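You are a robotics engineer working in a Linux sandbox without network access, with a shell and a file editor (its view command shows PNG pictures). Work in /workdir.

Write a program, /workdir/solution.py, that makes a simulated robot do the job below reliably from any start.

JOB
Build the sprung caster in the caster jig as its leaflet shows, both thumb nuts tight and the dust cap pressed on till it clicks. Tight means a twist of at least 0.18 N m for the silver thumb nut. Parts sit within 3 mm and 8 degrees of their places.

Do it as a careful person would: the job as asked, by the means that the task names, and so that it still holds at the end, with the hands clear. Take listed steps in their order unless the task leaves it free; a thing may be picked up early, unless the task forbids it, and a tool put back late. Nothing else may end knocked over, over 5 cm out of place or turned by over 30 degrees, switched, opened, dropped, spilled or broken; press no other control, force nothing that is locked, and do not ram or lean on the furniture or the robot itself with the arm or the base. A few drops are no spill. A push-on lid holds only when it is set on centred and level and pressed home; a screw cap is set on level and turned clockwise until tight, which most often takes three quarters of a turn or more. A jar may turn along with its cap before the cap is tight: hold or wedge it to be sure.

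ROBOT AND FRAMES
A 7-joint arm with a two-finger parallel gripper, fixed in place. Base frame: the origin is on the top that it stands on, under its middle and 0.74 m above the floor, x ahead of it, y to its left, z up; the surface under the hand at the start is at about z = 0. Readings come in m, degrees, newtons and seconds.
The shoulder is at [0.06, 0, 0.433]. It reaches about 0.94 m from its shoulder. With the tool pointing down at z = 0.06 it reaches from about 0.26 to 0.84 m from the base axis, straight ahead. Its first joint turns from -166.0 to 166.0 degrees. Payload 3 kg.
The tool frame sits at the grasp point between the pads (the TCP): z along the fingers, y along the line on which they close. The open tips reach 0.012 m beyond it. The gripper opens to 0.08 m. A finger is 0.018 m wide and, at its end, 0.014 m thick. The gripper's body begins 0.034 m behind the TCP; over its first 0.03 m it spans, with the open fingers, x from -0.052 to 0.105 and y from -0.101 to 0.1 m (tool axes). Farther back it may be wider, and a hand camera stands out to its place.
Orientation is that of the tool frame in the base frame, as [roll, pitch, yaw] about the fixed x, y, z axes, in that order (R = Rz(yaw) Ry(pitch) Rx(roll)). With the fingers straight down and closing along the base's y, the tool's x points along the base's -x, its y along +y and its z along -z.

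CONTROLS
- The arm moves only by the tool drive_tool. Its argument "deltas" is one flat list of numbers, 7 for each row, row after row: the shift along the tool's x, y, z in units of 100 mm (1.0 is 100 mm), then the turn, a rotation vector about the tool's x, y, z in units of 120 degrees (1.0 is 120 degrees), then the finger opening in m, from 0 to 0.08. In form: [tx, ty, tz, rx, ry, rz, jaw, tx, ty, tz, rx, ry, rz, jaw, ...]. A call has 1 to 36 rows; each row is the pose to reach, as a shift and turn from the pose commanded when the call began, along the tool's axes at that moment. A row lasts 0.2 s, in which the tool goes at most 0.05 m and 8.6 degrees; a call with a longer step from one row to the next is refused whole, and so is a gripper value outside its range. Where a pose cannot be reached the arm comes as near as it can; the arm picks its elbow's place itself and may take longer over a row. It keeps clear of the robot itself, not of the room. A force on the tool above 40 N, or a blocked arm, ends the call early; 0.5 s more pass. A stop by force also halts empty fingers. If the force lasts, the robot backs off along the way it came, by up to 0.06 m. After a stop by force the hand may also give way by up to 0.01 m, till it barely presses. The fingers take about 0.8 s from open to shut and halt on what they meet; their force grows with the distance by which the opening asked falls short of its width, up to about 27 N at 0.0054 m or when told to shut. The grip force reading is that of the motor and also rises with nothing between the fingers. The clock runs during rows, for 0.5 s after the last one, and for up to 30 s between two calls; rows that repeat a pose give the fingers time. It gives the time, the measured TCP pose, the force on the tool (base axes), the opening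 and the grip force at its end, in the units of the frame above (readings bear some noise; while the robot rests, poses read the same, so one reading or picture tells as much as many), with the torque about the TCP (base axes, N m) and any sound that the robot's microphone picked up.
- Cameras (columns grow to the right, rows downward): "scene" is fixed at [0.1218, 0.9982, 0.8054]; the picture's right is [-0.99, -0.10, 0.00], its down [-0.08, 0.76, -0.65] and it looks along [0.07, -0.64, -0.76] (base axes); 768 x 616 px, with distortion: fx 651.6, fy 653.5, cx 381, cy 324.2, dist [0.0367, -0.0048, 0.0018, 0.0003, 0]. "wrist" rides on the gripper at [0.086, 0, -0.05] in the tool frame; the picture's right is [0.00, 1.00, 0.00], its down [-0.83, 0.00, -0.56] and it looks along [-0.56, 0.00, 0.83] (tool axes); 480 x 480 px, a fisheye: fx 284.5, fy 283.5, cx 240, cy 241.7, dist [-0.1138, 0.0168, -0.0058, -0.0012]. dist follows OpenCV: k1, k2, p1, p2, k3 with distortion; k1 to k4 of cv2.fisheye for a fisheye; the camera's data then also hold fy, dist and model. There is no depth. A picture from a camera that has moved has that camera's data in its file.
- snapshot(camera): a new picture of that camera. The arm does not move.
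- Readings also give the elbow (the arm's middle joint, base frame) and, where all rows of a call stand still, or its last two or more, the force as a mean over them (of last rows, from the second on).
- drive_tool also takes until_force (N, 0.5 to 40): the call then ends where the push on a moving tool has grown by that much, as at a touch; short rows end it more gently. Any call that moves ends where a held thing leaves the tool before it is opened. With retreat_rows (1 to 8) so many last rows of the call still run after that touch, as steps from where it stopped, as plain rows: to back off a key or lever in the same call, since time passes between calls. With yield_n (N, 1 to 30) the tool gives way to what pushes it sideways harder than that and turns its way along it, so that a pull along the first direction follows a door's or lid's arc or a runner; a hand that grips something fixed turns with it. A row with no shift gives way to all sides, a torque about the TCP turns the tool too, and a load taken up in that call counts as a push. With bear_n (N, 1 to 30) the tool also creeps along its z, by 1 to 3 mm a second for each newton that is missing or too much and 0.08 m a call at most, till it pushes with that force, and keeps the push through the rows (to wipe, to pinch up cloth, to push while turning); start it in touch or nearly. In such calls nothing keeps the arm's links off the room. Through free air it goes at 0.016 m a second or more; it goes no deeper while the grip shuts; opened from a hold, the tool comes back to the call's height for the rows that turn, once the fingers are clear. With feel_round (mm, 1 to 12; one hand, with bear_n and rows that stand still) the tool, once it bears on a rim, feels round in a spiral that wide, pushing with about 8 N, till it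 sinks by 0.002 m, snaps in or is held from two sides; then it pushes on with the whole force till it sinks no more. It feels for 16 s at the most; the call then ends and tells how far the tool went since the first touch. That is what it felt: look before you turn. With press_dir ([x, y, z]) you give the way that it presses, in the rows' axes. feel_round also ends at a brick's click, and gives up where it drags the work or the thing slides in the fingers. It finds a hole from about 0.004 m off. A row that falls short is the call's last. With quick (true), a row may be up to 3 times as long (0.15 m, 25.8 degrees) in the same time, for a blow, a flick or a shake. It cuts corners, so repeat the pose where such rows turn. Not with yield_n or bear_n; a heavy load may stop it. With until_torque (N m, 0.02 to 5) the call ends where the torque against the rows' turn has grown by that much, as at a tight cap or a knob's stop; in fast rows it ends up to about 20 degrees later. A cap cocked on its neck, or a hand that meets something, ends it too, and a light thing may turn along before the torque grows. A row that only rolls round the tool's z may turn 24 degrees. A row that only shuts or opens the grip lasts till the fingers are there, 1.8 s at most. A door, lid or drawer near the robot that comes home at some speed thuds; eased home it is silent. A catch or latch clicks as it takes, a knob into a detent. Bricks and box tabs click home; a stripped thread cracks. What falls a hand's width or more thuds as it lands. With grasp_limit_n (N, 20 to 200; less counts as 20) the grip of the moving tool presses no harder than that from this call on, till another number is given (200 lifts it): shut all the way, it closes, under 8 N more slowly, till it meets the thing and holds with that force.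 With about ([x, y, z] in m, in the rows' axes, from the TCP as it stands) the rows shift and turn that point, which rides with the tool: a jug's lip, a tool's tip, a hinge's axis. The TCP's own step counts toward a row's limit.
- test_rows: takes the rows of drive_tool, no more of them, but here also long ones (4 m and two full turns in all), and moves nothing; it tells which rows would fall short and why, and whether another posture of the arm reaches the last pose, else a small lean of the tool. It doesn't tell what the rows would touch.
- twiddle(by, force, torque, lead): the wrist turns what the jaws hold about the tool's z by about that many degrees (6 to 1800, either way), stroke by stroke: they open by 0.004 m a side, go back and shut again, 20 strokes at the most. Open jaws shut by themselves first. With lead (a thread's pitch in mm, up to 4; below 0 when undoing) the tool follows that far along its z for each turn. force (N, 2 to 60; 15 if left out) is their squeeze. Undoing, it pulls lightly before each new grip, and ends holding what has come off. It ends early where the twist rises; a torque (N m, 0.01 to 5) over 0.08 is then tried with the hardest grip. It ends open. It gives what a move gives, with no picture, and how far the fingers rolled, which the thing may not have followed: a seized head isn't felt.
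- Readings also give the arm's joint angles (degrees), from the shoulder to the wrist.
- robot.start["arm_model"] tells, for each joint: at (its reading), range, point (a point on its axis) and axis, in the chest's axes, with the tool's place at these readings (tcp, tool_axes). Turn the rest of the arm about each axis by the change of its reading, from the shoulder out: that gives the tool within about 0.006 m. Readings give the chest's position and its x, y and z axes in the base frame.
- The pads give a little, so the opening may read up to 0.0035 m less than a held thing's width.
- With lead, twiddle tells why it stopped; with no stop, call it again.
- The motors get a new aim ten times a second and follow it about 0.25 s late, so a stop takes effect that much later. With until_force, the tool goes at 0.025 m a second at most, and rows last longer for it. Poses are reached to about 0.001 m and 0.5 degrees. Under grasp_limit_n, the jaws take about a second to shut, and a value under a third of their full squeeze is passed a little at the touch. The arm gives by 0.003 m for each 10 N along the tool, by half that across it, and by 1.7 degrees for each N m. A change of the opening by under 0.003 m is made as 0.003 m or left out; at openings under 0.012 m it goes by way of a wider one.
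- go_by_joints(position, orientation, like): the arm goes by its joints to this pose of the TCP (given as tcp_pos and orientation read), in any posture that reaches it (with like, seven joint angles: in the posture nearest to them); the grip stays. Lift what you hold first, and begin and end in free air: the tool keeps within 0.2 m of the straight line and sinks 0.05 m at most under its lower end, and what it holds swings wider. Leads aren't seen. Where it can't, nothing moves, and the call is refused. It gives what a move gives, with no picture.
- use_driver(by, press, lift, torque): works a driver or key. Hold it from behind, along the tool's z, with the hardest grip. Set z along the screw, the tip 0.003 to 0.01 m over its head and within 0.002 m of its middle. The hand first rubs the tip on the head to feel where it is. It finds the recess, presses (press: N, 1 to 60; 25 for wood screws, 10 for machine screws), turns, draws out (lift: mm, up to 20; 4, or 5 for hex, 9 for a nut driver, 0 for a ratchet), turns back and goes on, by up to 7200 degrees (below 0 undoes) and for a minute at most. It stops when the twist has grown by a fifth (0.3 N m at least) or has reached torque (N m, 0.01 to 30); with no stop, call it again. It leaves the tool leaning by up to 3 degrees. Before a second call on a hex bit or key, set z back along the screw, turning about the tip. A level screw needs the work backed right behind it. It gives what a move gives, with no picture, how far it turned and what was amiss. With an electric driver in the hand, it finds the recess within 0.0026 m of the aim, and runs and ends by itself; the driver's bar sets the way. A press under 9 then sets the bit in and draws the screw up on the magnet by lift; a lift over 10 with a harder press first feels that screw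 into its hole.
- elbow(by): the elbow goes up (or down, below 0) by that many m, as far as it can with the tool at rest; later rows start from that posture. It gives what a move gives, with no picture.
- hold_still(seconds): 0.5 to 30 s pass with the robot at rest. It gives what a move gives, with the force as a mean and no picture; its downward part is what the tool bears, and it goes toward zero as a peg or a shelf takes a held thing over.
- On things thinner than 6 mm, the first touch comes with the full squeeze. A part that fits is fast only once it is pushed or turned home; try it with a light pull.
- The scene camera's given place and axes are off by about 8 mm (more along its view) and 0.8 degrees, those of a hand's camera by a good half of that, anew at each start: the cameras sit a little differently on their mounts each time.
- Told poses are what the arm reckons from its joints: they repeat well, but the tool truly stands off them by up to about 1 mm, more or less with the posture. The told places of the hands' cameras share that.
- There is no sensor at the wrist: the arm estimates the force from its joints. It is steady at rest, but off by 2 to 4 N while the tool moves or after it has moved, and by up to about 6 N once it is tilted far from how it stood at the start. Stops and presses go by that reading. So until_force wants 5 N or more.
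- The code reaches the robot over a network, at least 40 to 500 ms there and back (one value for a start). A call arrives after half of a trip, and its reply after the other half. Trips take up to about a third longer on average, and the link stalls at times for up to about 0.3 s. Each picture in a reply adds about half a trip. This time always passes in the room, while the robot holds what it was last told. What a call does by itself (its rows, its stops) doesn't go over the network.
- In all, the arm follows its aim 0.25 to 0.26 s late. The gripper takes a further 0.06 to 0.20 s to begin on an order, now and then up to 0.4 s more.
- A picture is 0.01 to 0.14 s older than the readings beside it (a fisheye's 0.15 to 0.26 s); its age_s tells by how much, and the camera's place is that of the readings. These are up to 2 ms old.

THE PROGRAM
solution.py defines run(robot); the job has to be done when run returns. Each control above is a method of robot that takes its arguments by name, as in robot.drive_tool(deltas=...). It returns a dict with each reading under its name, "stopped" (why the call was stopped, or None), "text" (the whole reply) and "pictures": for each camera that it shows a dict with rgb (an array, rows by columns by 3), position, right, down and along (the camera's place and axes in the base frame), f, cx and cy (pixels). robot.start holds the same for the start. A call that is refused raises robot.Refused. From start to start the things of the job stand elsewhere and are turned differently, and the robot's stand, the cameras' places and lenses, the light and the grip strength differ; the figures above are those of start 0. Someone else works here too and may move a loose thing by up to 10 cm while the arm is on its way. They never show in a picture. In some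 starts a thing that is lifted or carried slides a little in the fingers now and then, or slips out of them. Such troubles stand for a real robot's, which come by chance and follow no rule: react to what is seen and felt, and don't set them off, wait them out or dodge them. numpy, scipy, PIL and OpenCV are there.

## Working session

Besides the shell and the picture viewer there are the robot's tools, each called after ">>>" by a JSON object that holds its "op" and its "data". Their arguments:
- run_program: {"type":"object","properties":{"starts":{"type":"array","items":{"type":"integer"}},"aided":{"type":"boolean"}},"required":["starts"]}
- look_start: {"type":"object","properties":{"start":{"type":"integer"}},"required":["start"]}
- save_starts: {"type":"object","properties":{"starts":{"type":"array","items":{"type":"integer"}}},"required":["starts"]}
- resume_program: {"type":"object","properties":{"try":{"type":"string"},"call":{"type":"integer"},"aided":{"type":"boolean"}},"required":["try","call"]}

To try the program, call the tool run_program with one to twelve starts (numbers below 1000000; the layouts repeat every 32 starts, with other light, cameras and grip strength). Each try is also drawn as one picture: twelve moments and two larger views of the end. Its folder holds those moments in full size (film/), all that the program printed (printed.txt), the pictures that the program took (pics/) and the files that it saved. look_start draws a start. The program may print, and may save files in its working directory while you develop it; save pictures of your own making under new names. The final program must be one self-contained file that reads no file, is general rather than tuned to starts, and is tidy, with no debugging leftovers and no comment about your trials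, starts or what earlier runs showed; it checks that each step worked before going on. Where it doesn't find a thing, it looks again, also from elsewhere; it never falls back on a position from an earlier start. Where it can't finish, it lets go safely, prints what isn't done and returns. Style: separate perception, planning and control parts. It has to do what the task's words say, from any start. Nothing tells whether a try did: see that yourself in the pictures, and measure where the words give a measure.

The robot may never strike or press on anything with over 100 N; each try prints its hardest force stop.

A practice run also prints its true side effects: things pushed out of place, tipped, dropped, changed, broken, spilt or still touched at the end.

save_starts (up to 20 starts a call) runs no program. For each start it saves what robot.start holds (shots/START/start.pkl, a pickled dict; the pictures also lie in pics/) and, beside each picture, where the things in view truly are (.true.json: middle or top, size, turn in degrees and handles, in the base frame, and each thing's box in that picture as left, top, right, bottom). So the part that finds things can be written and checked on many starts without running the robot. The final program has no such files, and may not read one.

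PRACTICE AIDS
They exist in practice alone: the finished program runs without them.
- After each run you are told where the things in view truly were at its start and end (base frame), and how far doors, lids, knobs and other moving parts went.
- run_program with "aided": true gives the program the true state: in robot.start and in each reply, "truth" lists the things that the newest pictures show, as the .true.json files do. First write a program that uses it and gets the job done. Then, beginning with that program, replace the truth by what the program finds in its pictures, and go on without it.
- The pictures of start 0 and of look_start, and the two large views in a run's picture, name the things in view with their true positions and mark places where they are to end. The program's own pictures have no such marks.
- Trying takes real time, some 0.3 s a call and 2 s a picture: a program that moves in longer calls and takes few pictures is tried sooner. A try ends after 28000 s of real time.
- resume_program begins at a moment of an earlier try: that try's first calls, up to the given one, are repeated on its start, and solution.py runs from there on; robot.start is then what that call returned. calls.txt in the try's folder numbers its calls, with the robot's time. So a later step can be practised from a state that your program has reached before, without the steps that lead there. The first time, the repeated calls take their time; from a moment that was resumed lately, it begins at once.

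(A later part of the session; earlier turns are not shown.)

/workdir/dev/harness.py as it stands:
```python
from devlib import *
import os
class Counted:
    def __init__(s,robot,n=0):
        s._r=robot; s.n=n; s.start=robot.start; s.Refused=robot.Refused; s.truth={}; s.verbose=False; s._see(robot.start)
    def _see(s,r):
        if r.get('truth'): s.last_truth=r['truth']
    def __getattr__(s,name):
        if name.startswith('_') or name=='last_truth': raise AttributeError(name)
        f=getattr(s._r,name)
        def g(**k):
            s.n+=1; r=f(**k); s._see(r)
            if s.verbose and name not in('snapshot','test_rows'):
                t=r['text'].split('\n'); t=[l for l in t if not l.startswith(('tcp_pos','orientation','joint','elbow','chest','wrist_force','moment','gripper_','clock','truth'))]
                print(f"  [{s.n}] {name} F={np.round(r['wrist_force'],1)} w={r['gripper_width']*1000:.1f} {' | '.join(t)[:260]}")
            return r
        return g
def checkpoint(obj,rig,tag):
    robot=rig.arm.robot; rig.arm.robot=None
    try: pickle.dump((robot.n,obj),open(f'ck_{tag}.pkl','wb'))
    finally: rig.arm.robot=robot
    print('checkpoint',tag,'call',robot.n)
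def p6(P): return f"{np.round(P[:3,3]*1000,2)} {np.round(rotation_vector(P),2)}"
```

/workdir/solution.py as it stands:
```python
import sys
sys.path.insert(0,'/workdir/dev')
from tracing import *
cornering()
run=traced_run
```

```bash
cd /workdir; cat src/68_shoves.py; cat dev/tracing.py; cat dev/build.py
```

```text
# =============================================================================
# Planning: shoving a part out of a place where no grip fits
# =============================================================================

class ShovePlanner:
    """Plans a straight push along the floor with the shut fingers. The part turns as it goes, unless it is met squarely."""

    STEP, STEPS_A_STAGE, STAGES, FRICTION = 0.003, 4, 12, 0.6
    FINGERTIPS = np.column_stack([rectangle(*FINGER[0][:2], -FINGER[0][3], FINGER[0][3], (3, 5)) * MM, np.zeros(16)])

    def __init__(self, kinematics, bench, thing):
        self.kinematics, self.bench, self.thing = kinematics, bench, thing
        self.others = Obstacles(bench, (thing,))
        self.centre = apply(thing.pose, np.array(BALANCE_POINT.get(thing.kind, (0, 0, 0))) * MM)
        self.normals = circle(1, count=48)
        points = apply(thing.pose, thing.shape.corners())
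        reaches = (points - self.centre)[:, :2] @ self.normals.T
        self.extents, self.outline = reaches.max(0), points[reaches.argmax(0)]
        self.floor = min(np.unique(bench.floor(points)), key=lambda floor: abs(floor - points[:, 2].min()))
        self.friction_radius = 0.75 * self.extents.mean()

    def _touches(self, tools, motions):
        """How deep the fingertips reach into the part after its motion; where, and against which normal, in the part's first axes."""
        maps = np.linalg.inv(motions) @ tools
        tips = (self.FINGERTIPS @ maps[:, :3, :3].transpose(0, 2, 1) + maps[:, None, :3, 3] - self.centre)[..., :2]
        depths = self.extents - tips @ self.normals.T
        rows, deepest = np.arange(len(tools)), depths.min(2).argmax(1)
        return depths[rows, deepest].min(1), tips[rows, deepest], self.normals[depths[rows, deepest].argmin(1)]

    def _pushed(self, tools, ways, states):
        """The part's states (its shift and its turn) once it has given way to the fingers, which go in these directions."""
        motions = planar_motions(self.centre, states)
        depth, spot, normal = self._touches(tools, motions)
        axes, lever = motions[:, :2, :2], spot[:, ::-1] * [-1, 1] / self.friction_radius
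        way, along = np.einsum("ni,nij->nj", ways[:, :2], axes), normal[:, ::-1] * [-1, 1]
        sticking = way - lever * (np.sum(lever * way, 1) / (1 + np.sum(lever ** 2, 1)))[:, None]
        drag = np.clip(np.sum(sticking * along, 1) / np.maximum(-np.sum(sticking * normal, 1), 1e-6), -self.FRICTION, self.FRICTION)
        force = drag[:, None] * along - normal
        swing = np.sum(lever * force, 1)
        amount = np.maximum(depth, 0) / np.maximum(1 - swing * np.sum(lever * normal, 1), 0.5)
        return states + amount[:, None] * np.column_stack([np.einsum("nij,nj->ni", axes, force), swing / self.friction_radius])

    def _starts(self):
        """Poses of the tool just beside the part that the hand can get to, their costs, and a direction to push in for each."""
        random, count = np.random.default_rng(len(self.thing.failed_grips)), 30000
        offsets = random.uniform(-1, 1, (count, 3)) * (self.extents.max() + 0.025) * [1, 1, 0]
        hands = np.array([hand_pose((*self.centre[:2], self.floor + FINGER_TIP + 0.002), facing) for facing in range(0, 360, 10)])
        tools = moved(hands[random.integers(len(hands), size=count)], offsets)
        tools = tools[np.abs(self._touches(tools, np.eye(4)[None])[0] + 0.007) < 0.003]
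        costs = rate_approach(self.kinematics, Obstacles(self.bench), tools, 0.0, 0.0)
        tools, costs = (np.repeat(values[np.isfinite(costs)], 4, 0) for values in (tools, costs))
        angles = np.radians(heading(self.centre - tools[:, :3, 3]) + random.uniform(-70, 70, len(tools)))
        return tools, costs, np.column_stack([np.cos(angles), np.sin(angles), 0 * angles])

    @cached_property
    def _room(self):
        """A chart of how open the floor round the part is: how far it is to anything, and to anything tall."""
        chart = Chart(self.centre, 0.3, 0.003)
        heights = self.others.relief(BARE).under(chart.points(0)) - self.floor
        heights[~self.bench.within(WHOLE_BENCH, chart.points(0))] = np.inf
        gap, gap_to_tall = (ndimage.distance_transform_edt(heights < limit) * chart.cell for limit in (0.003, 0.035))
        return chart, np.dstack([np.minimum(gap, 0.04), np.minimum(gap_to_tall, 0.12)]).astype(np.float32)

    def _crowding(self, motions):
        """A cost for how closely the part is shut in after each motion, and how many points of its outline then touch something."""
        chart, room = self._room
        points = self.outline @ motions[:, :3, :3].transpose(0, 2, 1) + motions[:, None, :3, 3]
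        gaps = sample(room, (points[..., :2] - chart.corner) / chart.cell)
        return -gaps.sum(2).mean(1) / 0.01, (gaps[..., 0] < 0.001).sum(1)

    def shoves(self):
        """The tool's first and last pose and the part's motion for shoves that free the part or make room round it, the best first."""
        rate_grips = grip_rater(self.kinematics, self.others, self.thing, [self.thing])
        (crowded,), (touching,) = self._crowding(np.eye(4)[None])
        starts, costs, ways = self._starts()
        tools, states, options = starts, np.zeros((len(starts), 3)), []
        for stage in range(self.STAGES):
            for _ in range(self.STEPS_A_STAGE):
                tools = moved(tools, self.STEP * ways)
                states = self._pushed(tools, ways, states)
            crowding, touches = self._crowding(planar_motions(self.centre, states))
            live = np.flatnonzero((touches <= touching + 2) & (crowding < crowded + 1))
            live = live[self.others.headroom(tools[live], 0.0, FAIR) > 0]
            starts, costs, ways, tools, states, crowding = (a[live] for a in (starts, costs, ways, tools, states, crowding))
            totals = crowding + costs / 2 + 0.25 * stage + np.abs(states[:, 2])
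            best = cheapest(totals)[:60]
            motions = planar_motions(self.centre, states[best])
            grip_costs = rate_grips(motions)
            totals = totals[best] + np.minimum(grip_costs, 6) / 2 + self.others.strain(self.kinematics, tools[best]) / 2
            totals[(crowding[best] > crowded - 0.5) & np.isinf(grip_costs)] = np.inf
            options += [(totals[k], starts[best[k]], tools[best[k]], motions[k]) for k in cheapest(totals)[:3]]
        return [option[1:] for option in sorted(options, key=lambda option: option[0])]
"""dev only: logs what the job does, saves views and checkpoints"""
import lib
from harness import *
import traceback,resource
import ctypes; _c=ctypes.CDLL("libc.so.6"); _c.mallopt(-3,1<<20); _c.mallopt(-1,8<<20)
LOG=[]; STATE={}
T0=time.time()
def log(*a):
    R=STATE['R']; print(f"[{R.n} t{STATE['rig'].arm.reading['clock']:.0f}]",*a,file=STATE['f'],flush=True)
def mm(v): return np.round(np.asarray(v)*1000,1)
def dp(A,B,shape=None):
    m=np.zeros(3) if shape is None else shape.middle
    return f"d{mm(apply(B,m)-apply(A,m))} r{np.round(rotation_vector(B@inverse(A)),1)}"
def tru(kind,near):
    c=[t for t in getattr(STATE['R'],'last_truth',[]) if KINDS.get(t['name'])==kind]
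    if not c: return ''
    t=min(c,key=lambda t:distance(t['centre'],near)); return f" TRUE{mm(t['centre']-near)} tilt {t['tilt']}"
def wrap(owner,name,after=None,before=None):
    f=getattr(owner,name)
    def g(*a,**k):
        b=before(*a,**k) if before else None
        t=time.time()
        try: r=f(*a,**k)
        except Setback as e:
            if after: log(name,'!!',e)
            raise
        if after:
            m=after(r,b,*a,**k)
            if m is not None: log(name,m,f'({time.time()-t:.0f}s)' if time.time()-t>8 else '')
        return r
    setattr(owner,name,g)
def vn(views): return 'v'+','.join(str(getattr(v,'number','?')) for v in views)
def snapped(v,b,rig):
    v.number=STATE['R'].n; point=STATE.pop('point',None)
    pickle.dump(dict(tool=v.tool,width=rig.arm.width,corr=rig.correction,point=point,jig=rig.bench and rig.bench.jig,colour=rig.bench and rig.bench.colour,
        held=rig.held and rig.held.kind,in_hand=rig.in_hand,things=rig.bench and [(t.kind,t.pose,t.seat and t.seat.name,t is rig.held) for t in rig.bench.things]),open(f'v{v.number:03d}.pkl','wb'))
def unblocked(v):
    import copy; v=copy.copy(v); v.blockers=v.blockers[:-1]; return v
def no_screwing(names=("axle nut","pivot nut")):
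    """dev: leave the nuts on top of their studs, to save real time"""
    real=Handler.screw; Handler.screw=lambda h,s:True if s.name in names else real(h,s)
    for s in SEATS:
        if s.name in names and s.bottom: s.place=moved(s.place,UP*s.bottom); s.lead-=s.bottom; s.bottom=0.
def install():
    if STATE.get('installed'): return
    STATE['installed']=1
    wrap(Rig,'snap',snapped)
    wrap(Rig,'look',None,lambda rig,point,*a,**k:STATE.update(point=point))
    wrap(Rig,'calibrate',lambda r,b,rig:f'{r} {p6(rig.correction)}')
    wrap(Rig,'travel',lambda r,b,rig,goal,onward=():None if r else f'NO WAY to {mm(goal[:3,3])} twist {rig.arm.kinematics.twist(goal):.0f} lean {angle_between(goal[:3,2],-UP):.0f}')
    real_test=Counted.__getattr__
    def spy(s,name):
        f=real_test(s,name)
        if name!='test_rows': return f
        def g(**k):
            r=f(**k)
            if 'would fall short' in r['text']: log('test_rows',np.degrees(STATE['rig'].arm.joints).round(),len(k['deltas'])//7,r['text'][18:170])
            return r
        return g
    Counted.__getattr__=spy
    wrap(Arm,'go_by_joints',lambda r,b,arm,t,j:f'{r} {mm(t[:3,3])} {b} -> {np.degrees(arm.joints).round()}',lambda arm,t,j:np.degrees(arm.joints).round())
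    wrap(Rig,'_unwind',lambda r,*a:str(r)); wrap(Scout,'_found_on_peg',lambda r,b,s,k:f'{k} {r}'); wrap(lib,'sits_on_peg',lambda r,b,t,v:f'{vn([v])} {r} {support_for(t.shape,v,t.pose):.2f}')
    wrap(Arm,'drive',lambda r,b,arm,path,**k:None if not r and not arm.reading.get('heard') else f"{str(r)[:70]} F{arm.force} w{arm.width*1000:.1f} {k} {arm.reading.get('heard') or ''} {[l for l in arm.reading['text'].splitlines() if 'hardest' in l]}")
    wrap(Arm,'act',lambda r,b,arm,c,**k:None if c=='go_by_joints' and not r['stopped'] else f"{c} {r.get('fingers rolled')} {r['stopped']} z{arm.tool[2,3]*1000:.1f} j7 {np.degrees(arm.joints[6]):.0f} {r.get('heard') or ''}")
    wrap(lib,'take_stock',lambda r,b,bench,views:vn(views)+' '+'; '.join(f'{t.kind} {mm(t.middle)}{tru(t.kind,t.middle)}' for t in bench.things if t.holder is None and t.seat is None))
    wrap(lib,'sightings',lambda r,b,bench,views,kind,area,*p:f"{kind}{'^'*len(p)} {vn(views)[:24]} {[(round(float(s.merit),2),mm(s.middle).round().tolist()) for s in r]}")
    wrap(lib,'track',lambda r,b,t,views,*a:f"{t.kind} {vn(views)} {r} {dp(b,t.pose,t.shape)} s{support_for(t.shape,views[-1],t.pose):.2f}{tru(t.kind,t.middle)}",lambda t,*a:t.pose)
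    wrap(Scout,'inspect',lambda r,b,s,t:f"{t.kind} {r and vn(r)} {dp(b,t.pose,t.shape)} at {mm(t.middle)} tilt {angle_between(t.pose[:3,2],UP):.0f} steady {t.steady} s{r and round(fit(t.shape,r,t.pose,(.1,)*6,(2,))[1],2)}{tru(t.kind,t.middle)}",lambda s,t:t.pose)
    wrap(lib,'track_assembly',lambda r,b,bench,view,seat:f"{vn([view])} {dp(b,bench.pose_of(seat.host))} {STATE.pop('sup','')}",lambda bench,view,seat:(STATE.pop('sup',''),bench.pose_of(seat.host))[1])
    wrap(lib,'track_together',lambda r,b,*a:STATE.update(sup=STATE.get('sup','')+str(r)[0]))
    wrap(Handler,'_feel',lambda r,b,h,seat:f"{r} gap {h._gap(seat)*1000:.1f} {dp(b,h.arm.tool)} "+' | '.join(l for l in h.arm.reading['text'].splitlines() if not l.startswith(('tcp_pos','orientation','joint','elbow','chest','moment','gripper_','clock','truth')))[:300],lambda h,s:h.arm.tool)
    wrap(lib,'track_in_hand',lambda r,b,shape,view,ih,sp:None if sp[0]!=1 else f"{vn([view])} {dp(ih,r[0],shape)} s{r[1]:.2f}"+tru(STATE['rig'].held.kind,apply(view.tool@r[0],shape.middle)))
    wrap(lib,'gap_in_seat',lambda r,b,bench,views,seat:f"{seat.name} {vn(views)} gap {r[0]*1000:.1f} {dp(bench.home(seat)[0],r[1])} s{r[2]:.2f}{tru(seat.kind,apply(r[1],SHAPES[seat.kind].middle))}")
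    wrap(Handler,'grasp',lambda r,b,h,t,g,v:f"{t.kind} {r} style {g.style} w{h.arm.width*1000:.1f} twist {h.arm.kinematics.twist(h.arm.tool):.0f} lean {angle_between(h.arm.tool[:3,2],-UP):.0f}")
    wrap(Handler,'push',lambda r,b,h,seat:f"{seat.name} {r} gap {h._gap(seat)*1000:.1f} short {h.short*1000:.0f} twist {h.arm.kinematics.twist(h.arm.tool):.0f} F{h.arm.force}")
    wrap(Handler,'tamp',lambda r,b,h,t:f'{r*1000:.1f} of {len(t)}')
    wrap(Handler,'shove',lambda r,b,h,t,a,e,M:f"{t.kind} {r} len{distance(a[:3,3],e[:3,3])*1000:.0f} z{a[2,3]*1000:.1f} plan {dp(b,M@b,t.shape)}",lambda h,t,*a:t.pose)
    wrap(Handler,'park',lambda r,b,h,*a:'done')
    wrap(Handler,'_tighten',lambda r,b,h:f'{r:.3f} now {h.arm.twisting:.3f}')
    wrap(Handler,'haul',lambda r,b,h,bd,hl:f'{bd.kind} {r} w{hl.grip.width*1000:.0f} plan {mm(hl.shifts[-1])} {dp(b,bd.pose)}',lambda h,bd,hl:bd.pose)
    wrap(lib,'track_board',lambda r,b,bench,v,bd:f'{bd.kind} {vn([v])} {r} {dp(b,bd.pose)}',lambda bench,v,bd:bd.pose)
    wrap(Handler,'_look_at_load',lambda r,b,h:f"{vn([r])} {dp(b,h.rig.in_hand,h.rig.held.shape)} s{support_for(h.rig.held.shape,unblocked(r),r.tool@h.rig.in_hand):.2f}",lambda h:h.rig.in_hand)
    wrap(Handler,'_check_hold',lambda *a:None)
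    wrap(Handler,'_descend',lambda r,b,h,tool,**k:f'lag {mm((h.arm.tool-tool)[:3,3])} aim {mm((h.arm.aim-tool)[:3,3])} F{h.arm.force}')
    wrap(Obstacles,'way_out',lambda r,b,o,tool,*a:None if r is None else dp(tool,r))
    def ck(job,seat):
        try: pickle.dump((R.n,job,SEATS),open(f'ck{SEATS.index(seat):02d}.pkl','wb'))
        finally: job.rig.arm.robot=R
    def budget(scout,kind,**z):
        STATE['searches']=STATE.get('searches',0)+1
        if STATE['searches']>STATE.get('most_searches',8): raise RuntimeError('too many searches')
    wrap(Scout,'search',lambda r,b,s,k,**z:k,budget)
    wrap(Job,'fill',lambda *a:None,ck)
    wrap(Job,'_make_way',lambda r,*a:str(r)); wrap(Job,'_put_aside',lambda r,b,j,t:f'{t.kind} {r}')
def begin(robot,job=None,n=0):
    install(); R=STATE['R']=Counted(robot,n); STATE['f']=open('log.txt','a')
    if job is None: job=Job(R)
    job.rig.arm.robot=R; STATE['rig']=job.rig
    return job
def traced_run(robot):
    t0=time.time(); job=begin(robot); Job.__init__=lambda s,r:s.__dict__.update(job.__dict__)
    try: lib.run(STATE['R'])
    except Exception: log(traceback.format_exc()); print(traceback.format_exc()[-300:])
    log('END'); print(f'real {time.time()-t0:.0f}s cpu {time.process_time():.0f}s')
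def resumed(robot,path):
    n,job,seats=pickle.load(open(path,'rb')); SEATS[:]=seats
    for t in job.rig.bench.things: t.shape=SHAPES[t.kind]
    return begin(robot,job,n)
def probing():
    """dev (aided): log the nut's true turn against the twist asked for"""
    def yaw(h):
        h.rig.snap(); c=[t for t in STATE['R'].last_truth if 'nut' in t['name']]
        t=min(c,key=lambda t:distance(t['centre'],h.arm.tool[:3,3])); return f"yaw {t['yaw']} z{t['centre'][2]}"
    def screw(h,seat):
        arm=h.arm
        for _ in range(6):
            arm.act("twiddle", by=720, force=25, torque=0.22, lead=1.25)
            if arm.reading['stopped']: break
        log('PROBE first',yaw(h))
        for T in (0.22,0.3,0.4):
            arm.act("twiddle", by=60, force=25, torque=T, lead=1.25); log('PROBE twiddle',T,arm.reading.get('fingers rolled'),arm.reading['stopped'],yaw(h))
        for T in (0.3,0.6):
            arm.jaw, wrist = arm.width, np.degrees(arm.joints[6])
            arm.move(arm.aim @ turn("z", min(wrist, 50) - wrist)); m0=arm.twisting
            arm.grip(0); m1=arm.twisting; a=arm.tool
            stop=arm.drive([arm.aim @ turn("z", a) for a in range(2, 31, 2)], until_torque=T); m2=arm.twisting
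            r=rotation_vector(inverse(a)@arm.tool)[2]; gf=arm.reading['gripper_force']
            arm.grip(h.grip.loose); log('PROBE hard',T,f'turned {r:.1f} stop {bool(stop)} m {m0:.2f} {m1:.2f} {m2:.2f} {arm.twisting:.2f} gf {gf}',yaw(h))
        arm.grip(0); ms=[arm.twisting]
        for k in range(5): arm.drive([arm.aim @ turn("z", a) for a in (1,2,3)]); ms.append(arm.twisting)
        arm.grip(h.grip.loose); log('PROBE steps',np.round(ms+[arm.twisting],2),yaw(h))
        return True
    Handler.screw=screw
def dropping(chance=.22,seed=0):
    """dev stress test: let go of carried parts at random, as a slip would"""
    STATE['most_searches']=16
    real_lift,real_drive,real_line=Handler.lift,Arm.drive,Handler._look_at_load
    def lift(h):
        if 'rng' not in STATE: STATE['rng']=np.random.default_rng(int(abs(h.arm.tool[:3,3].sum())*1e7)+seed)
        rng=STATE['rng']; STATE['drop']=None
        if rng.uniform()<chance and STATE.get('drops',0)<5: STATE['drop']=int(rng.choice([1,2,3,4]) if rng.uniform()<.35 else rng.integers(8,24)); STATE['loose']=h.grip.loose
        return real_lift(h)
    def drive(arm,path,**k):
        n=STATE.get('drop')
        if n is None or STATE['rig'].held is None: return real_drive(arm,path,**k)
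        if n>=len(path): STATE['drop']=n-len(path); return real_drive(arm,path,**k)
        STATE['drop']=None; STATE['drops']=STATE.get('drops',0)+1; deltas=np.reshape(arm._deltas(list(path[:n+1])+[path[min(n+j,len(path)-1)] for j in (1,2)]),(-1,7)); deltas[n:,6]=STATE['loose']
        arm.act('drive_tool',deltas=deltas.ravel().tolist()); heard=arm.reading.get('heard'); real_drive(arm,[arm.aim]*4)
        log('DROPPED',STATE['rig'].held.kind,mm(arm.tool[:3,3]),heard); return 'injected slip'
    def look(h): STATE['drop']=None; return real_line(h)
    Handler.lift,Arm.drive,Handler._look_at_load=lift,drive,look

class Dropped(Exception): pass
def cornering(times=3):
    """dev test: drop the plain leg where no grip fits"""
    STATE['most_searches']=16; real_fit,real_fill=Job._fit,Job.fill
    def fit_(job,thing,seat,plan):
        if seat.name!='plain leg' or STATE.get('drops',0)>=times: return real_fit(job,thing,seat,plan)
        rig,b=job.rig,job.bench; rng=np.random.default_rng(int(abs(rig.arm.tool[:3,3].sum())*1e7)); STATE['drops']=STATE.get('drops',0)+1
        bare=Obstacles(b,(thing,)).relief((.002,0))
        for _ in range(4000):
            P=set_on_floor(b,thing.shape,turn('z',rng.uniform(0,360)),b.jig[:3,3]+rng.uniform(-.12,.12,3)); pts=apply(P,thing.shape.points)
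            if not (bare.under(pts)<.0005).all(): continue
            tool=P@inverse(rig.in_hand); up=-rig.obstacles().headroom(tool,job.handler.grip.loose,FAIR,rig.load())[0]
            if not .015<up<.06 or GripPlanner(job.kinematics,b,Thing(thing.kind,P),seat).picks: continue
            if rig.travel(moved(tool,UP*(up+.04)),onward=[moved(tool,UP*up)]): break
        else: return real_fit(job,thing,seat,plan)
        rig.arm.move(moved(tool,UP*(up+.002)),.03,rest=2); job.handler.release(); log('DROPPED at jig',mm(apply(inverse(b.jig),apply(P,thing.shape.middle))),'from',mm(up))
        b.lose(thing,thing.middle); raise Dropped
    def fill(job,seat):
        if SEATS.index(seat)>9: raise Impasse('test over')
        while True:
            try: return real_fill(job,seat)
            except Dropped: pass
    Job._fit,Job.fill=fit_,fill
"""python build.py [dev|noscrew|final]: write /workdir/solution.py"""
import glob,sys
mode=sys.argv[1]
if mode=='final':
    text=open('/workdir/dev/header.txt').read()+''.join(open(f).read() for f in sorted(glob.glob('/workdir/src/*.py')))
else:
    text="import sys\nsys.path.insert(0,'/workdir/dev')\nfrom tracing import *\n"+{'corner':"cornering()\n",'drops':"no_screwing()\ndropping()\n",'noscrew':"no_screwing()\n",'probe':"probing()\nno_screwing(['pivot nut'])\n",'onenut':"no_screwing(['pivot nut'])\n"}.get(mode,"")+"run=traced_run\n"
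open('/workdir/solution.py','w').write(text)
```

>>> {"op": "run_program", "data": {"starts": [450,452,454,458,465,472], "aided": true}}

```text
start 450: the program ran to its end; ended at 916 s after 555 calls; force stops 0; side effects: none; picture: runs/055_start450/film.png
truly, at the start (base frame, m): studded fork leg middle [0.435, 0.086, 0.032], turned -118.0 degrees; plain fork leg middle [0.783, 0.153, 0.021], turned 5.0 degrees; gold axle spacer middle [0.244, 0.245, 0.022], turned 1.0 degrees; blue-sealed bearing middle [0.243, 0.315, 0.022], turned 1.0 degrees; gold axle spacer middle [0.299, 0.246, 0.022], turned 1.0 degrees; blue-sealed bearing middle [0.298, 0.316, 0.022], turned 1.0 degrees; black crush tube middle [0.387, 0.167, 0.023], turned 1.0 degrees; yellow urethane wheel middle [0.526, 0.367, 0.015], turned 53.0 degrees; green bumper middle [0.355, 0.343, 0.03], turned 35.0 degrees; fork crown middle [0.774, 0.222, 0.03], turned -153.0 degrees; stem barrel middle [0.716, 0.292, 0.026], turned -9.0 degrees; silver thumb nut middle [0.204, 0.162, 0.008], turned 75.0 degrees; silver thumb nut middle [0.627, 0.357, 0.008], turned -113.0 degrees; black dust cap middle [0.775, 0.297, 0.026], turned -169.0 degrees; wide caster kitting board middle [0.324, 0.246, 0.012], turned 1.0 degrees; caster leaflet middle [0.538, 0.616, 0.133], turned 13.0 degrees
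truly, at the end (base frame, m): studded fork leg middle [0.508, 0.28, 0.06], turned 0.0 degrees; plain fork leg middle [0.576, 0.361, 0.003], turned 131.0 degrees; gold axle spacer middle [0.476, 0.274, 0.07], turned -22.0 degrees; blue-sealed bearing middle [0.476, 0.274, 0.062], turned -22.0 degrees; yellow urethane wheel middle [0.477, 0.274, 0.054], turned 36.0 degrees; green bumper middle [0.544, 0.266, 0.054], turned 51.0 degrees; fork crown middle [0.575, 0.292, 0.054], turned 0.0 degrees; stem barrel middle [0.716, 0.292, 0.026], turned -34.0 degrees; silver thumb nut middle [0.204, 0.162, 0.008], turned 75.0 degrees; silver thumb nut middle [0.507, 0.081, 0.008], turned -145.0 degrees; black dust cap middle [0.775, 0.297, 0.026], turned -166.0 degrees; caster leaflet middle [0.538, 0.616, 0.133], turned 13.0 degrees; narrow caster kitting board middle [0.777, 0.222, 0.012], turned 5.0 degrees; wide caster kitting board middle [0.324, 0.246, 0.012], turned 1.0 degrees
plain leg: the hand has no room to handle the plain leg
plain leg: the hand has no room to handle the plain leg
plain leg: the hand has no room to handle the plain leg
plain leg: the hand has no room to handle the plain leg
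plain leg: the hand has no room to handle the plain leg
plain leg: the hand has no room to handle the plain leg
plain leg: the hand has no room to handle the plain leg
plain leg: the hand has no room to handle the plain leg
plain leg: the hand has no room to handle the plain leg
Not finished: the plain leg could not be fitted. Not fitted: plain leg, axle nut, pivot nut, barrel, dust cap.
real 1790s cpu 280s

start 452: the program ran to its end; ended at 756 s after 471 calls; force stops 0; side effects: none; picture: runs/055_start452/film.png
truly, at the start (base frame, m): studded fork leg middle [0.728, 0.387, 0.032], turned 180.0 degrees; plain fork leg middle [0.315, -0.015, 0.021], turned -132.0 degrees; gold axle spacer middle [0.629, 0.354, 0.022], turned -135.0 degrees; blue-sealed bearing middle [0.679, 0.304, 0.022], turned -135.0 degrees; gold axle spacer middle [0.59, 0.315, 0.022], turned -135.0 degrees; blue-sealed bearing middle [0.64, 0.265, 0.022], turned -135.0 degrees; black crush tube middle [0.472, 0.31, 0.023], turned -135.0 degrees; yellow urethane wheel middle [0.492, 0.071, 0.015], turned 101.0 degrees; green bumper middle [0.259, 0.055, 0.02], turned 164.0 degrees; fork crown middle [0.368, -0.059, 0.03], turned 69.0 degrees; stem barrel middle [0.458, -0.071, 0.026], turned -145.0 degrees; silver thumb nut middle [0.415, 0.278, 0.008], turned 155.0 degrees; silver thumb nut middle [0.435, 0.029, 0.008], turned 113.0 degrees; black dust cap middle [0.418, -0.115, 0.026], turned 54.0 degrees; wide caster kitting board middle [0.573, 0.297, 0.012], turned -135.0 degrees
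truly, at the end (base frame, m): studded fork leg middle [0.405, 0.15, 0.06], turned -134.0 degrees; plain fork leg middle [0.405, 0.151, 0.077], turned -134.0 degrees; yellow urethane wheel middle [0.423, 0.178, 0.054], turned 116.0 degrees; green bumper middle [0.369, 0.135, 0.054], turned -59.0 degrees; fork crown middle [0.367, 0.094, 0.054], turned -134.0 degrees; stem barrel middle [0.458, -0.071, 0.026], turned -172.0 degrees; silver thumb nut middle [0.415, 0.278, 0.008], turned 155.0 degrees; silver thumb nut middle [0.265, 0.292, 0.008], turned 124.0 degrees; black dust cap middle [0.418, -0.115, 0.026], turned 57.0 degrees; narrow caster kitting board middle [0.366, -0.061, 0.012], turned -132.0 degrees; wide caster kitting board middle [0.572, 0.297, 0.012], turned -135.0 degrees; caster leaflet middle [0.623, -0.169, 0.133], turned -137.0 degrees
Not finished: test over. Not fitted: axle nut, pivot nut, barrel, dust cap.
real 1426s cpu 142s

start 454: the program ran to its end; ended at 1030 s after 533 calls; force stops 0; side effects: none; picture: runs/055_start454/film.png
truly, at the start (base frame, m): studded fork leg middle [0.748, 0.285, 0.032], turned -44.0 degrees; plain fork leg middle [0.28, -0.149, 0.021], turned -137.0 degrees; gold axle spacer middle [0.65, 0.232, 0.022], turned -144.0 degrees; blue-sealed bearing middle [0.692, 0.175, 0.022], turned -144.0 degrees; gold axle spacer middle [0.606, 0.199, 0.022], turned -144.0 degrees; blue-sealed bearing middle [0.647, 0.143, 0.022], turned -144.0 degrees; black crush tube middle [0.488, 0.212, 0.023], turned -144.0 degrees; yellow urethane wheel middle [0.66, -0.004, 0.015], turned 69.0 degrees; green bumper middle [0.338, -0.013, 0.02], turned 98.0 degrees; fork crown middle [0.329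, -0.197, 0.03], turned 65.0 degrees; stem barrel middle [0.418, -0.217, 0.026], turned -151.0 degrees; silver thumb nut middle [0.648, 0.354, 0.008], turned 54.0 degrees; silver thumb nut middle [0.24, -0.325, 0.008], turned 116.0 degrees; black dust cap middle [0.375, -0.257, 0.026], turned 49.0 degrees; wide caster kitting board middle [0.586, 0.184, 0.012], turned -144.0 degrees
truly, at the end (base frame, m): studded fork leg middle [0.441, 0.043, 0.06], turned -136.0 degrees; plain fork leg middle [0.44, 0.043, 0.077], turned -136.0 degrees; yellow urethane wheel middle [0.46, 0.069, 0.054], turned 67.0 degrees; green bumper middle [0.404, 0.028, 0.054], turned 82.0 degrees; fork crown middle [0.401, -0.013, 0.054], turned -134.0 degrees; stem barrel middle [0.418, -0.217, 0.026], turned -177.0 degrees; silver thumb nut middle [0.648, 0.354, 0.008], turned 54.0 degrees; silver thumb nut middle [0.24, -0.325, 0.008], turned 116.0 degrees; black dust cap middle [0.375, -0.257, 0.026], turned 52.0 degrees; wide caster kitting board middle [0.586, 0.184, 0.012], turned -144.0 degrees; narrow caster kitting board middle [0.327, -0.199, 0.012], turned -137.0 degrees; caster leaflet middle [0.682, -0.244, 0.133], turned -139.0 degrees
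Not finished: test over. Not fitted: axle nut, pivot nut, barrel, dust cap.
real 1677s cpu 190s

start 458: the program ran to its end; ended at 1175 s after 709 calls; force stops 0; side effects: none; picture: runs/055_start458/film.png
truly, at the start (base frame, m): studded fork leg middle [0.446, 0.293, 0.032], turned -78.0 degrees; plain fork leg middle [0.316, -0.051, 0.021], turned -122.0 degrees; gold axle spacer middle [0.678, 0.404, 0.022], turned -123.0 degrees; blue-sealed bearing middle [0.737, 0.366, 0.022], turned -123.0 degrees; gold axle spacer middle [0.648, 0.358, 0.022], turned -123.0 degrees; blue-sealed bearing middle [0.707, 0.32, 0.022], turned -123.0 degrees; black crush tube middle [0.534, 0.328, 0.023], turned -123.0 degrees; yellow urethane wheel middle [0.589, 0.115, 0.015], turned 1.0 degrees; green bumper middle [0.485, 0.004, 0.02], turned 164.0 degrees; fork crown middle [0.376, -0.085, 0.03], turned 79.0 degrees; stem barrel middle [0.467, -0.082, 0.026], turned -137.0 degrees; silver thumb nut middle [0.716, 0.163, 0.008], turned -154.0 degrees; silver thumb nut middle [0.252, 0.119, 0.008], turned 91.0 degrees; black dust cap middle [0.435, -0.132, 0.026], turned 64.0 degrees; caster leaflet middle [0.707, -0.118, 0.133], turned -136.0 degrees; narrow caster kitting board middle [0.375, -0.088, 0.012], turned -122.0 degrees
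truly, at the end (base frame, m): studded fork leg middle [0.476, 0.15, 0.06], turned -136.0 degrees; plain fork leg middle [0.336, 0.303, 0.003], turned -98.0 degrees; gold axle spacer middle [0.495, 0.176, 0.07], turned -132.0 degrees; blue-sealed bearing middle [0.495, 0.176, 0.062], turned -130.0 degrees; yellow urethane wheel middle [0.495, 0.177, 0.054], turned 47.0 degrees; green bumper middle [0.44, 0.136, 0.054], turned -117.0 degrees; fork crown middle [0.437, 0.094, 0.054], turned -135.0 degrees; stem barrel middle [0.467, -0.082, 0.026], turned -162.0 degrees; silver thumb nut middle [0.716, 0.163, 0.008], turned -154.0 degrees; silver thumb nut middle [0.3, 0.179, 0.008], turned 92.0 degrees; black dust cap middle [0.435, -0.132, 0.026], turned 67.0 degrees; wide caster kitting board middle [0.634, 0.337, 0.012], turned -123.0 degrees; narrow caster kitting board middle [0.375, -0.088, 0.012], turned -122.0 degrees
plain leg: the arm stopped on its way: stopped in row 4: the held thing left the tool; the commanded pose is now the measured one
plain leg: the plain leg has slipped out of the fingers
Not finished: the plain leg could not be fitted. Not fitted: plain leg, axle nut, pivot nut, barrel, dust cap.
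real 2100s cpu 229s

start 465: the program ran to its end; ended at 951 s after 583 calls; force stops 0; side effects: none; picture: runs/055_start465/film.png
truly, at the start (base frame, m): studded fork leg middle [0.161, 0.763, 0.042], turned -81.0 degrees; plain fork leg middle [0.212, 0.091, 0.021], turned -81.0 degrees; gold axle spacer middle [0.247, 0.726, 0.022], turned -92.0 degrees; blue-sealed bearing middle [0.317, 0.724, 0.022], turned -92.0 degrees; gold axle spacer middle [0.245, 0.671, 0.022], turned -92.0 degrees; blue-sealed bearing middle [0.315, 0.669, 0.022], turned -92.0 degrees; black crush tube middle [0.162, 0.587, 0.023], turned -92.0 degrees; yellow urethane wheel middle [0.115, 0.324, 0.015], turned 154.0 degrees; green bumper middle [0.166, 0.437, 0.02], turned 161.0 degrees; fork crown middle [0.279, 0.105, 0.03], turned 121.0 degrees; stem barrel middle [0.346, 0.167, 0.026], turned -96.0 degrees; silver thumb nut middle [0.403, 0.758, 0.008], turned 102.0 degrees; silver thumb nut middle [0.433, 0.365, 0.008], turned -60.0 degrees; black dust cap middle [0.355, 0.109, 0.026], turned 105.0 degrees; narrow caster kitting board middle [0.28, 0.102, 0.012], turned -81.0 degrees
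truly, at the end (base frame, m): studded fork leg middle [0.282, 0.392, 0.06], turned -91.0 degrees; plain fork leg middle [0.282, 0.392, 0.077], turned -91.0 degrees; yellow urethane wheel middle [0.276, 0.424, 0.054], turned 107.0 degrees; green bumper middle [0.267, 0.356, 0.054], turned 45.0 degrees; fork crown middle [0.293, 0.325, 0.054], turned -90.0 degrees; stem barrel middle [0.342, 0.166, 0.026], turned -169.0 degrees; silver thumb nut middle [0.403, 0.758, 0.008], turned 102.0 degrees; silver thumb nut middle [0.433, 0.365, 0.008], turned -60.0 degrees; black dust cap middle [0.353, 0.109, 0.026], turned -169.0 degrees; narrow caster kitting board middle [0.277, 0.099, 0.012], turned -79.0 degrees; caster leaflet middle [0.635, 0.305, 0.133], turned -96.0 degrees
plain leg: the plain leg has slipped out of the fingers
Not finished: test over. Not fitted: axle nut, pivot nut, barrel, dust cap.
real 1802s cpu 197s

start 472: the program ran to its end; ended at 1093 s after 644 calls; force stops 0; side effects: none; picture: runs/055_start472/film.png
truly, at the start (base frame, m): studded fork leg middle [0.571, -0.007, 0.032], turned 144.0 degrees; plain fork leg middle [0.203, -0.099, 0.021], turned -130.0 degrees; gold axle spacer middle [0.574, 0.365, 0.022], turned -115.0 degrees; blue-sealed bearing middle [0.637, 0.336, 0.022], turned -115.0 degrees; gold axle spacer middle [0.551, 0.315, 0.022], turned -115.0 degrees; blue-sealed bearing middle [0.614, 0.286, 0.022], turned -115.0 degrees; black crush tube middle [0.441, 0.27, 0.023], turned -115.0 degrees; yellow urethane wheel middle [0.494, 0.187, 0.022], turned 160.0 degrees; green bumper middle [0.499, -0.11, 0.02], turned 31.0 degrees; fork crown middle [0.258, -0.141, 0.03], turned 71.0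 degrees; stem barrel middle [0.348, -0.15, 0.026], turned -144.0 degrees; silver thumb nut middle [0.338, 0.014, 0.008], turned 155.0 degrees; silver thumb nut middle [0.253, -0.263, 0.012], turned 59.0 degrees; black dust cap middle [0.31, -0.195, 0.026], turned 56.0 degrees; wide caster kitting board middle [0.54, 0.293, 0.012], turned -115.0 degrees; narrow caster kitting board middle [0.256, -0.143, 0.012], turned -130.0 degrees
truly, at the end (base frame, m): studded fork leg middle [0.441, 0.043, 0.06], turned -135.0 degrees; plain fork leg middle [0.441, 0.043, 0.077], turned -135.0 degrees; yellow urethane wheel middle [0.46, 0.07, 0.054], turned 125.0 degrees; green bumper middle [0.405, 0.028, 0.054], turned -23.0 degrees; fork crown middle [0.402, -0.013, 0.054], turned -134.0 degrees; stem barrel middle [0.344, -0.153, 0.026], turned 142.0 degrees; silver thumb nut middle [0.321, 0.206, 0.008], turned -166.0 degrees; silver thumb nut middle [0.641, 0.012, 0.008], turned 18.0 degrees; black dust cap middle [0.308, -0.199, 0.026], turned 141.0 degrees; caster leaflet middle [0.635, -0.246, 0.133], turned -147.0 degrees; wide caster kitting board middle [0.541, 0.292, 0.012], turned -115.0 degrees; red ball grip middle [0.865, 0.327, 0.037], turned -135.0 degrees
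Not finished: test over. Not fitted: axle nut, pivot nut, barrel, dust cap.
real 1888s cpu 260s
```

```bash
cd /workdir; for d in runs/055_*; do echo "=== $d"; grep -E 'shove|DROPPED|_make_way|_put_aside|haul|stopped|===== plain|END|Trace|push plain' $d/log.txt | cut -c1-200 | tail -32; done
```

```text
=== runs/055_start450
[201 t300] drive stopped in row 23: the force on the tool changed by as much as was ask F[-1.7 -0.2  0.6] w11.1 {'until_force': 10}  [] (11s)
[233 t344] drive stopped in row 16: the force on the tool changed by as much as was ask F[-2.3 -0.1  2.4] w11.1 {'until_force': 10}  [] (10s)
[257 t379] drive stopped in row 10: the force on the tool changed by as much as was ask F[-1.1  0.  -1.7] w29.7 {'until_force': 8.0}  [] (8s)
[285 t421] drive stopped in row 10: the force on the tool changed by as much as was ask F[-1.8 -1.1  1. ] w21.6 {'until_force': 8.0}  [] (8s)
[289 t425] ===== plain leg real 874 cpu 78 peak 301MB now 178
[308 t456] DROPPED at jig [ 89.7 108.8   3.2] from 17.8
[334 t508] shove plain leg True len96 z14.0 plan d[79.2 23.7  0. ] r[  0.    0.  -26.6] (35s)
[334 t508] _make_way True (43s)
[356 t542] DROPPED at jig [30.9 88.   3.2] from 46.1
[384 t598] shove plain leg True len144 z14.0 plan d[48.6 -2.   0. ] r[  0.   -0.  -46.1] (35s)
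[384 t598] _make_way True (39s)
[414 t644] _put_aside nut True (68s)
[414 t644] _make_way True (72s)
[425 t665] shove plain leg True len24 z14.0 plan d[-9.6  9.6  0. ] r[-0.   0.   6.2] (23s)
[425 t665] _make_way True (32s)
[431 t670] _make_way False 
[512 t836] _make_way False 
[518 t850] _make_way False 
[524 t860] _make_way False 
[530 t869] _make_way False 
[536 t880] _make_way False 
[542 t891] _make_way False 
[548 t900] _make_way False 
[554 t910] _make_way False 
[555 t916] END
=== runs/055_start452
[70 t123] drive stopped in row 10: the force on the tool changed by as much as was ask F[-0.9 -0.8  1.1] w25.0 {'until_force': 6}  [] 
[73 t126] _put_aside nut True (69s)
[199 t315] drive stopped in row 10: the force on the tool changed by as much as was ask F[-0.4 -0.8  1.1] w57.0 {'until_force': 8.0}  [] 
[232 t365] drive stopped in row 22: the force on the tool changed by as much as was ask F[-0.7  0.1  0.6] w10.5 {'until_force': 10}  [] 
[264 t411] drive stopped in row 15: the force on the tool changed by as much as was ask F[-1.5  0.8 -0.1] w10.0 {'until_force': 10}  [] (8s)
[288 t446] drive stopped in row 10: the force on the tool changed by as much as was ask F[ 0.1  0.  -1.7] w29.7 {'until_force': 8.0}  [] 
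[315 t496] drive stopped in row 7: the force on the tool changed by as much as was aske F[-1.3  0.5  2.8] w21.5 {'until_force': 8.0}  [] 
[319 t500] ===== plain leg real 946 cpu 83 peak 308MB now 184
[338 t532] DROPPED at jig [   1.8 -128.1    2.8] from 22.3
[369 t590] shove plain leg True len48 z14.0 plan d[12.5 36.   0. ] r[-0.   0.  -8.5] (27s)
[369 t590] _make_way True (36s)
[392 t628] DROPPED at jig [  -7.6 -128.7    2.8] from 24.3
[431 t689] DROPPED at jig [ -44.1 -113.8    2.8] from 17.1
[466 t750] drive stopped in row 10: the force on the tool changed by as much as was ask F[ 0.8 -1.   0.4] w47.3 {'until_force': 8.0}  [] (14s)
[466 t750] push plain leg True gap 0.6 short 0 twist 27 F[ 0.8 -1.   0.4] (26s)
[471 t756] END
=== runs/055_start454
[75 t149] drive stopped in row 10: the force on the tool changed by as much as was ask F[ 2.  -0.5  0.5] w7.4 {'until_force': 8.0}  [] 
[178 t323] drive stopped in row 9: the force on the tool changed by as much as was aske F[1.6 0.4 0.4] w57.4 {'until_force': 8.0}  [] 
[210 t377] drive stopped in row 24: the force on the tool changed by as much as was ask F[ 1.3 -0.3  1.9] w10.4 {'until_force': 10}  [] 
[242 t429] drive stopped in row 16: the force on the tool changed by as much as was ask F[0.6 0.1 1.4] w10.9 {'until_force': 10}  [] 
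[267 t471] drive stopped in row 8: the force on the tool changed by as much as was aske F[ 1.4  0.3 -1.4] w29.8 {'until_force': 8.0}  [] 
[298 t518] ===== plain leg real 870 cpu 72 peak 304MB now 181
[317 t554] DROPPED at jig [63.8 95.   2.8] from 46.3
[346 t619] shove plain leg True len96 z14.0 plan d[84.6 31.1  0. ] r[ -0.   0. -12.] (36s)
[346 t619] _make_way True (45s)
[368 t660] DROPPED at jig [  4.8 -90.4   2.8] from 46.3
[401 t735] shove plain leg True len108 z14.0 plan d[-56.1 -51.1   0. ] r[ 0.  -0.  60.3] (30s)
[401 t735] _make_way True (38s)
[417 t778] shove plain leg True len132 z14.0 plan d[ 51.8 117.    0. ] r[ 0.  -0.  -6.2] (43s)
[417 t778] _make_way True (50s)
[439 t821] DROPPED at jig [  -8.6 -101.5    2.8] from 35.6
[469 t887] shove plain leg True len96 z14.0 plan d[ 1.4 52.4  0. ] r[ 0.  -0.   2.3] (31s)
[469 t887] _make_way True (39s)
[528 t1022] push plain leg True gap 0.1 short 0 twist 42 F[1.2 0.4 4.3] (27s)
[533 t1030] END
=== runs/055_start458
[144 t246] drive stopped in row 2: the held thing left the tool; the commanded pose is  F[ 0.2 -1.7 -0.4] w18.0 {}  [] 
[200 t336] drive stopped in row 22: the force on the tool changed by as much as was ask F[ 0.3 -0.1 -0.2] w10.5 {'until_force': 10}  [] (9s)
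[232 t384] drive stopped in row 15: the force on the tool changed by as much as was ask F[-1.  -1.6  0.8] w10.9 {'until_force': 10}  [] 
[256 t421] drive stopped in row 10: the force on the tool changed by as much as was ask F[ 0.3  0.4 -4. ] w29.8 {'until_force': 8.0}  [] (11s)
[283 t466] drive stopped in row 7: the force on the tool changed by as much as was aske F[-0.9  0.7 -1. ] w21.4 {'until_force': 8.0}  [] 
[287 t470] ===== plain leg real 920 cpu 82 peak 306MB now 185
[306 t503] DROPPED at jig [ 26.6 -85.9   3.1] from 50.7
[338 t568] shove plain leg True len132 z14.0 plan d[-84.8 -83.3   0. ] r[ -0.    0.  -20.5] (39s)
[338 t568] _make_way True (44s)
[361 t612] DROPPED at jig [-14.6 119.6   3.1] from 28.5
[391 t674] shove plain leg True len36 z14.0 plan d[26.5  4.1  0. ] r[ 0.  -0.   0.3] (30s)
[391 t674] _make_way True (44s)
[414 t711] DROPPED at jig [-39.2 119.7   3.1] from 24.0
[451 t766] drive stopped in row 4: the held thing left the tool; the commanded pose is  F[ 0.  -1.3  0. ] w0.0 {}  [] 
[451 t766] travel !! the arm stopped on its way: stopped in row 4: the held thing left the tool; the commanded pose is now the measured one
[451 t766] park !! the arm stopped on its way: stopped in row 4: the held thing left the tool; the commanded pose is now the measured one
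[486 t830] shove plain leg True len84 z14.0 plan d[ 55.8 -52.9   0. ] r[ 0.  -0.  -4.9] (31s)
[486 t830] _make_way True (34s)
[647 t1086] drive stopped in row 3: the force on the tool changed by as much as was aske F[-1.1 -2.1 -0.4] w60.8 {'until_force': 6}  [] 
[709 t1175] END
=== runs/055_start465
[200 t310] drive stopped in row 23: the force on the tool changed by as much as was ask F[-0.4 -0.1 -1.5] w10.7 {'until_force': 10}  [] (10s)
[233 t358] drive stopped in row 16: the force on the tool changed by as much as was ask F[ 1.2 -0.8  0.3] w10.1 {'until_force': 10}  [] (9s)
[255 t389] drive stopped in row 9: the force on the tool changed by as much as was aske F[-0.7 -1.  -3.2] w29.9 {'until_force': 6}  [] 
[281 t431] drive stopped in row 10: the force on the tool changed by as much as was ask F[ 1.2 -0.8 -1.4] w29.9 {'until_force': 8.0}  [] 
[312 t478] ===== plain leg real 961 cpu 86 peak 308MB now 171
[324 t510] haul narrow board True w12 plan [84.4 77.5  0. ] d[74.1 36.5 -0. ] r[ 0.   0.  22.3] (47s)
[328 t515] _make_way True (67s)
[350 t555] DROPPED at jig [ 92.3 -88.9   2.9] from 38.6
[380 t609] shove plain leg True len72 z14.0 plan d[-52.8  35.3   0. ] r[-0.  -0.   9.8] (22s)
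[380 t609] _make_way True (26s)
[403 t646] DROPPED at jig [  21.4 -115.7    2.9] from 24.3
[435 t706] shove plain leg True len72 z14.0 plan d[-60.6  20.6   0. ] r[-0.  -0.   2.4] (27s)
[435 t706] _make_way True (37s)
[481 t777] DROPPED at jig [  2.2 -98.2   2.9] from 35.4
[507 t826] shove plain leg True len84 z14.0 plan d[-33.1  68.5   0. ] r[ 0.   0.  20.4] (22s)
[507 t826] _make_way True (26s)
[523 t849] drive stopped in row 1: the held thing left the tool; the commanded pose is  F[ 1.2  0.6 -1.3] w0.0 {}  [] 
[564 t908] push plain leg True gap -0.0 short 0 twist 34 F[-1.3 -1.5  4.1] (20s)
[579 t946] haul narrow board True w12 plan [-84.9 -77.9  -0. ] d[-73.9 -40.1   0. ] r[  0.    0.  -20.7] (46s)
[583 t951] END
=== runs/055_start472
[72 t129] drive stopped in row 10: the force on the tool changed by as much as was ask F[-0.9 -1.2 -0.1] w25.0 {'until_force': 6}  [] 
[75 t133] _put_aside nut True (83s)
[97 t168] drive stopped in row 10: the force on the tool changed by as much as was ask F[-0.5 -0.7  0.5] w34.6 {'until_force': 8.0}  [] 
[198 t311] drive stopped in row 10: the force on the tool changed by as much as was ask F[-1.3 -0.1  0.8] w57.3 {'until_force': 8.0}  [] 
[230 t356] drive stopped in row 23: the force on the tool changed by as much as was ask F[-0.9 -1.9 -0.7] w10.9 {'until_force': 10}  [] (8s)
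[263 t401] drive stopped in row 15: the force on the tool changed by as much as was ask F[0.4 0.  0.1] w9.9 {'until_force': 10}  [] (10s)
[287 t436] drive stopped in row 10: the force on the tool changed by as much as was ask F[-1.3 -0.9 -3.8] w29.8 {'until_force': 8.0}  [] 
[314 t476] drive stopped in row 9: the force on the tool changed by as much as was aske F[-0.1 -2.1 -0.3] w21.8 {'until_force': 8.0}  [] 
[318 t480] ===== plain leg real 859 cpu 84 peak 309MB now 180
[348 t540] _put_aside nut True (102s)
[348 t540] _make_way True (103s)
[362 t571] haul narrow board True w12 plan [131.3  36.7   0. ] d[83.1  8.3  0. ] r[ 0.   0.  29.7] (48s)
[387 t607] _make_way True (133s)
[406 t656] DROPPED at jig [-24.9  80.9   2.8] from 45.8
[436 t712] shove plain leg True len60 z14.0 plan d[36.2 34.   0. ] r[-0.   0.  16.2] (27s)
[436 t712] _make_way True (32s)
[481 t816] shove plain leg True len48 z14.0 plan d[31.9 28.4  0. ] r[-0.  -0.  -5.7] (26s)
[481 t816] _make_way True (29s)
[503 t856] DROPPED at jig [  44.1 -101.5    2.8] from 35.5
[533 t910] shove plain leg True len60 z14.0 plan d[ 8.6 54.5  0. ] r[-0.  -0.   4.4] (22s)
[533 t910] _make_way True (27s)
[556 t945] DROPPED at jig [ -27.9 -128.7    2.8] from 16.0
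[600 t1007] push plain leg True gap 0.6 short 0 twist 42 F[-1.1 -1.6  5.4] (17s)
[614 t1038] haul narrow board True w12 plan [-132.7  -41.5   -0. ] d[-81.2 -18.    0. ] r[  0.   0. -30.] (38s)
[644 t1092] END
```

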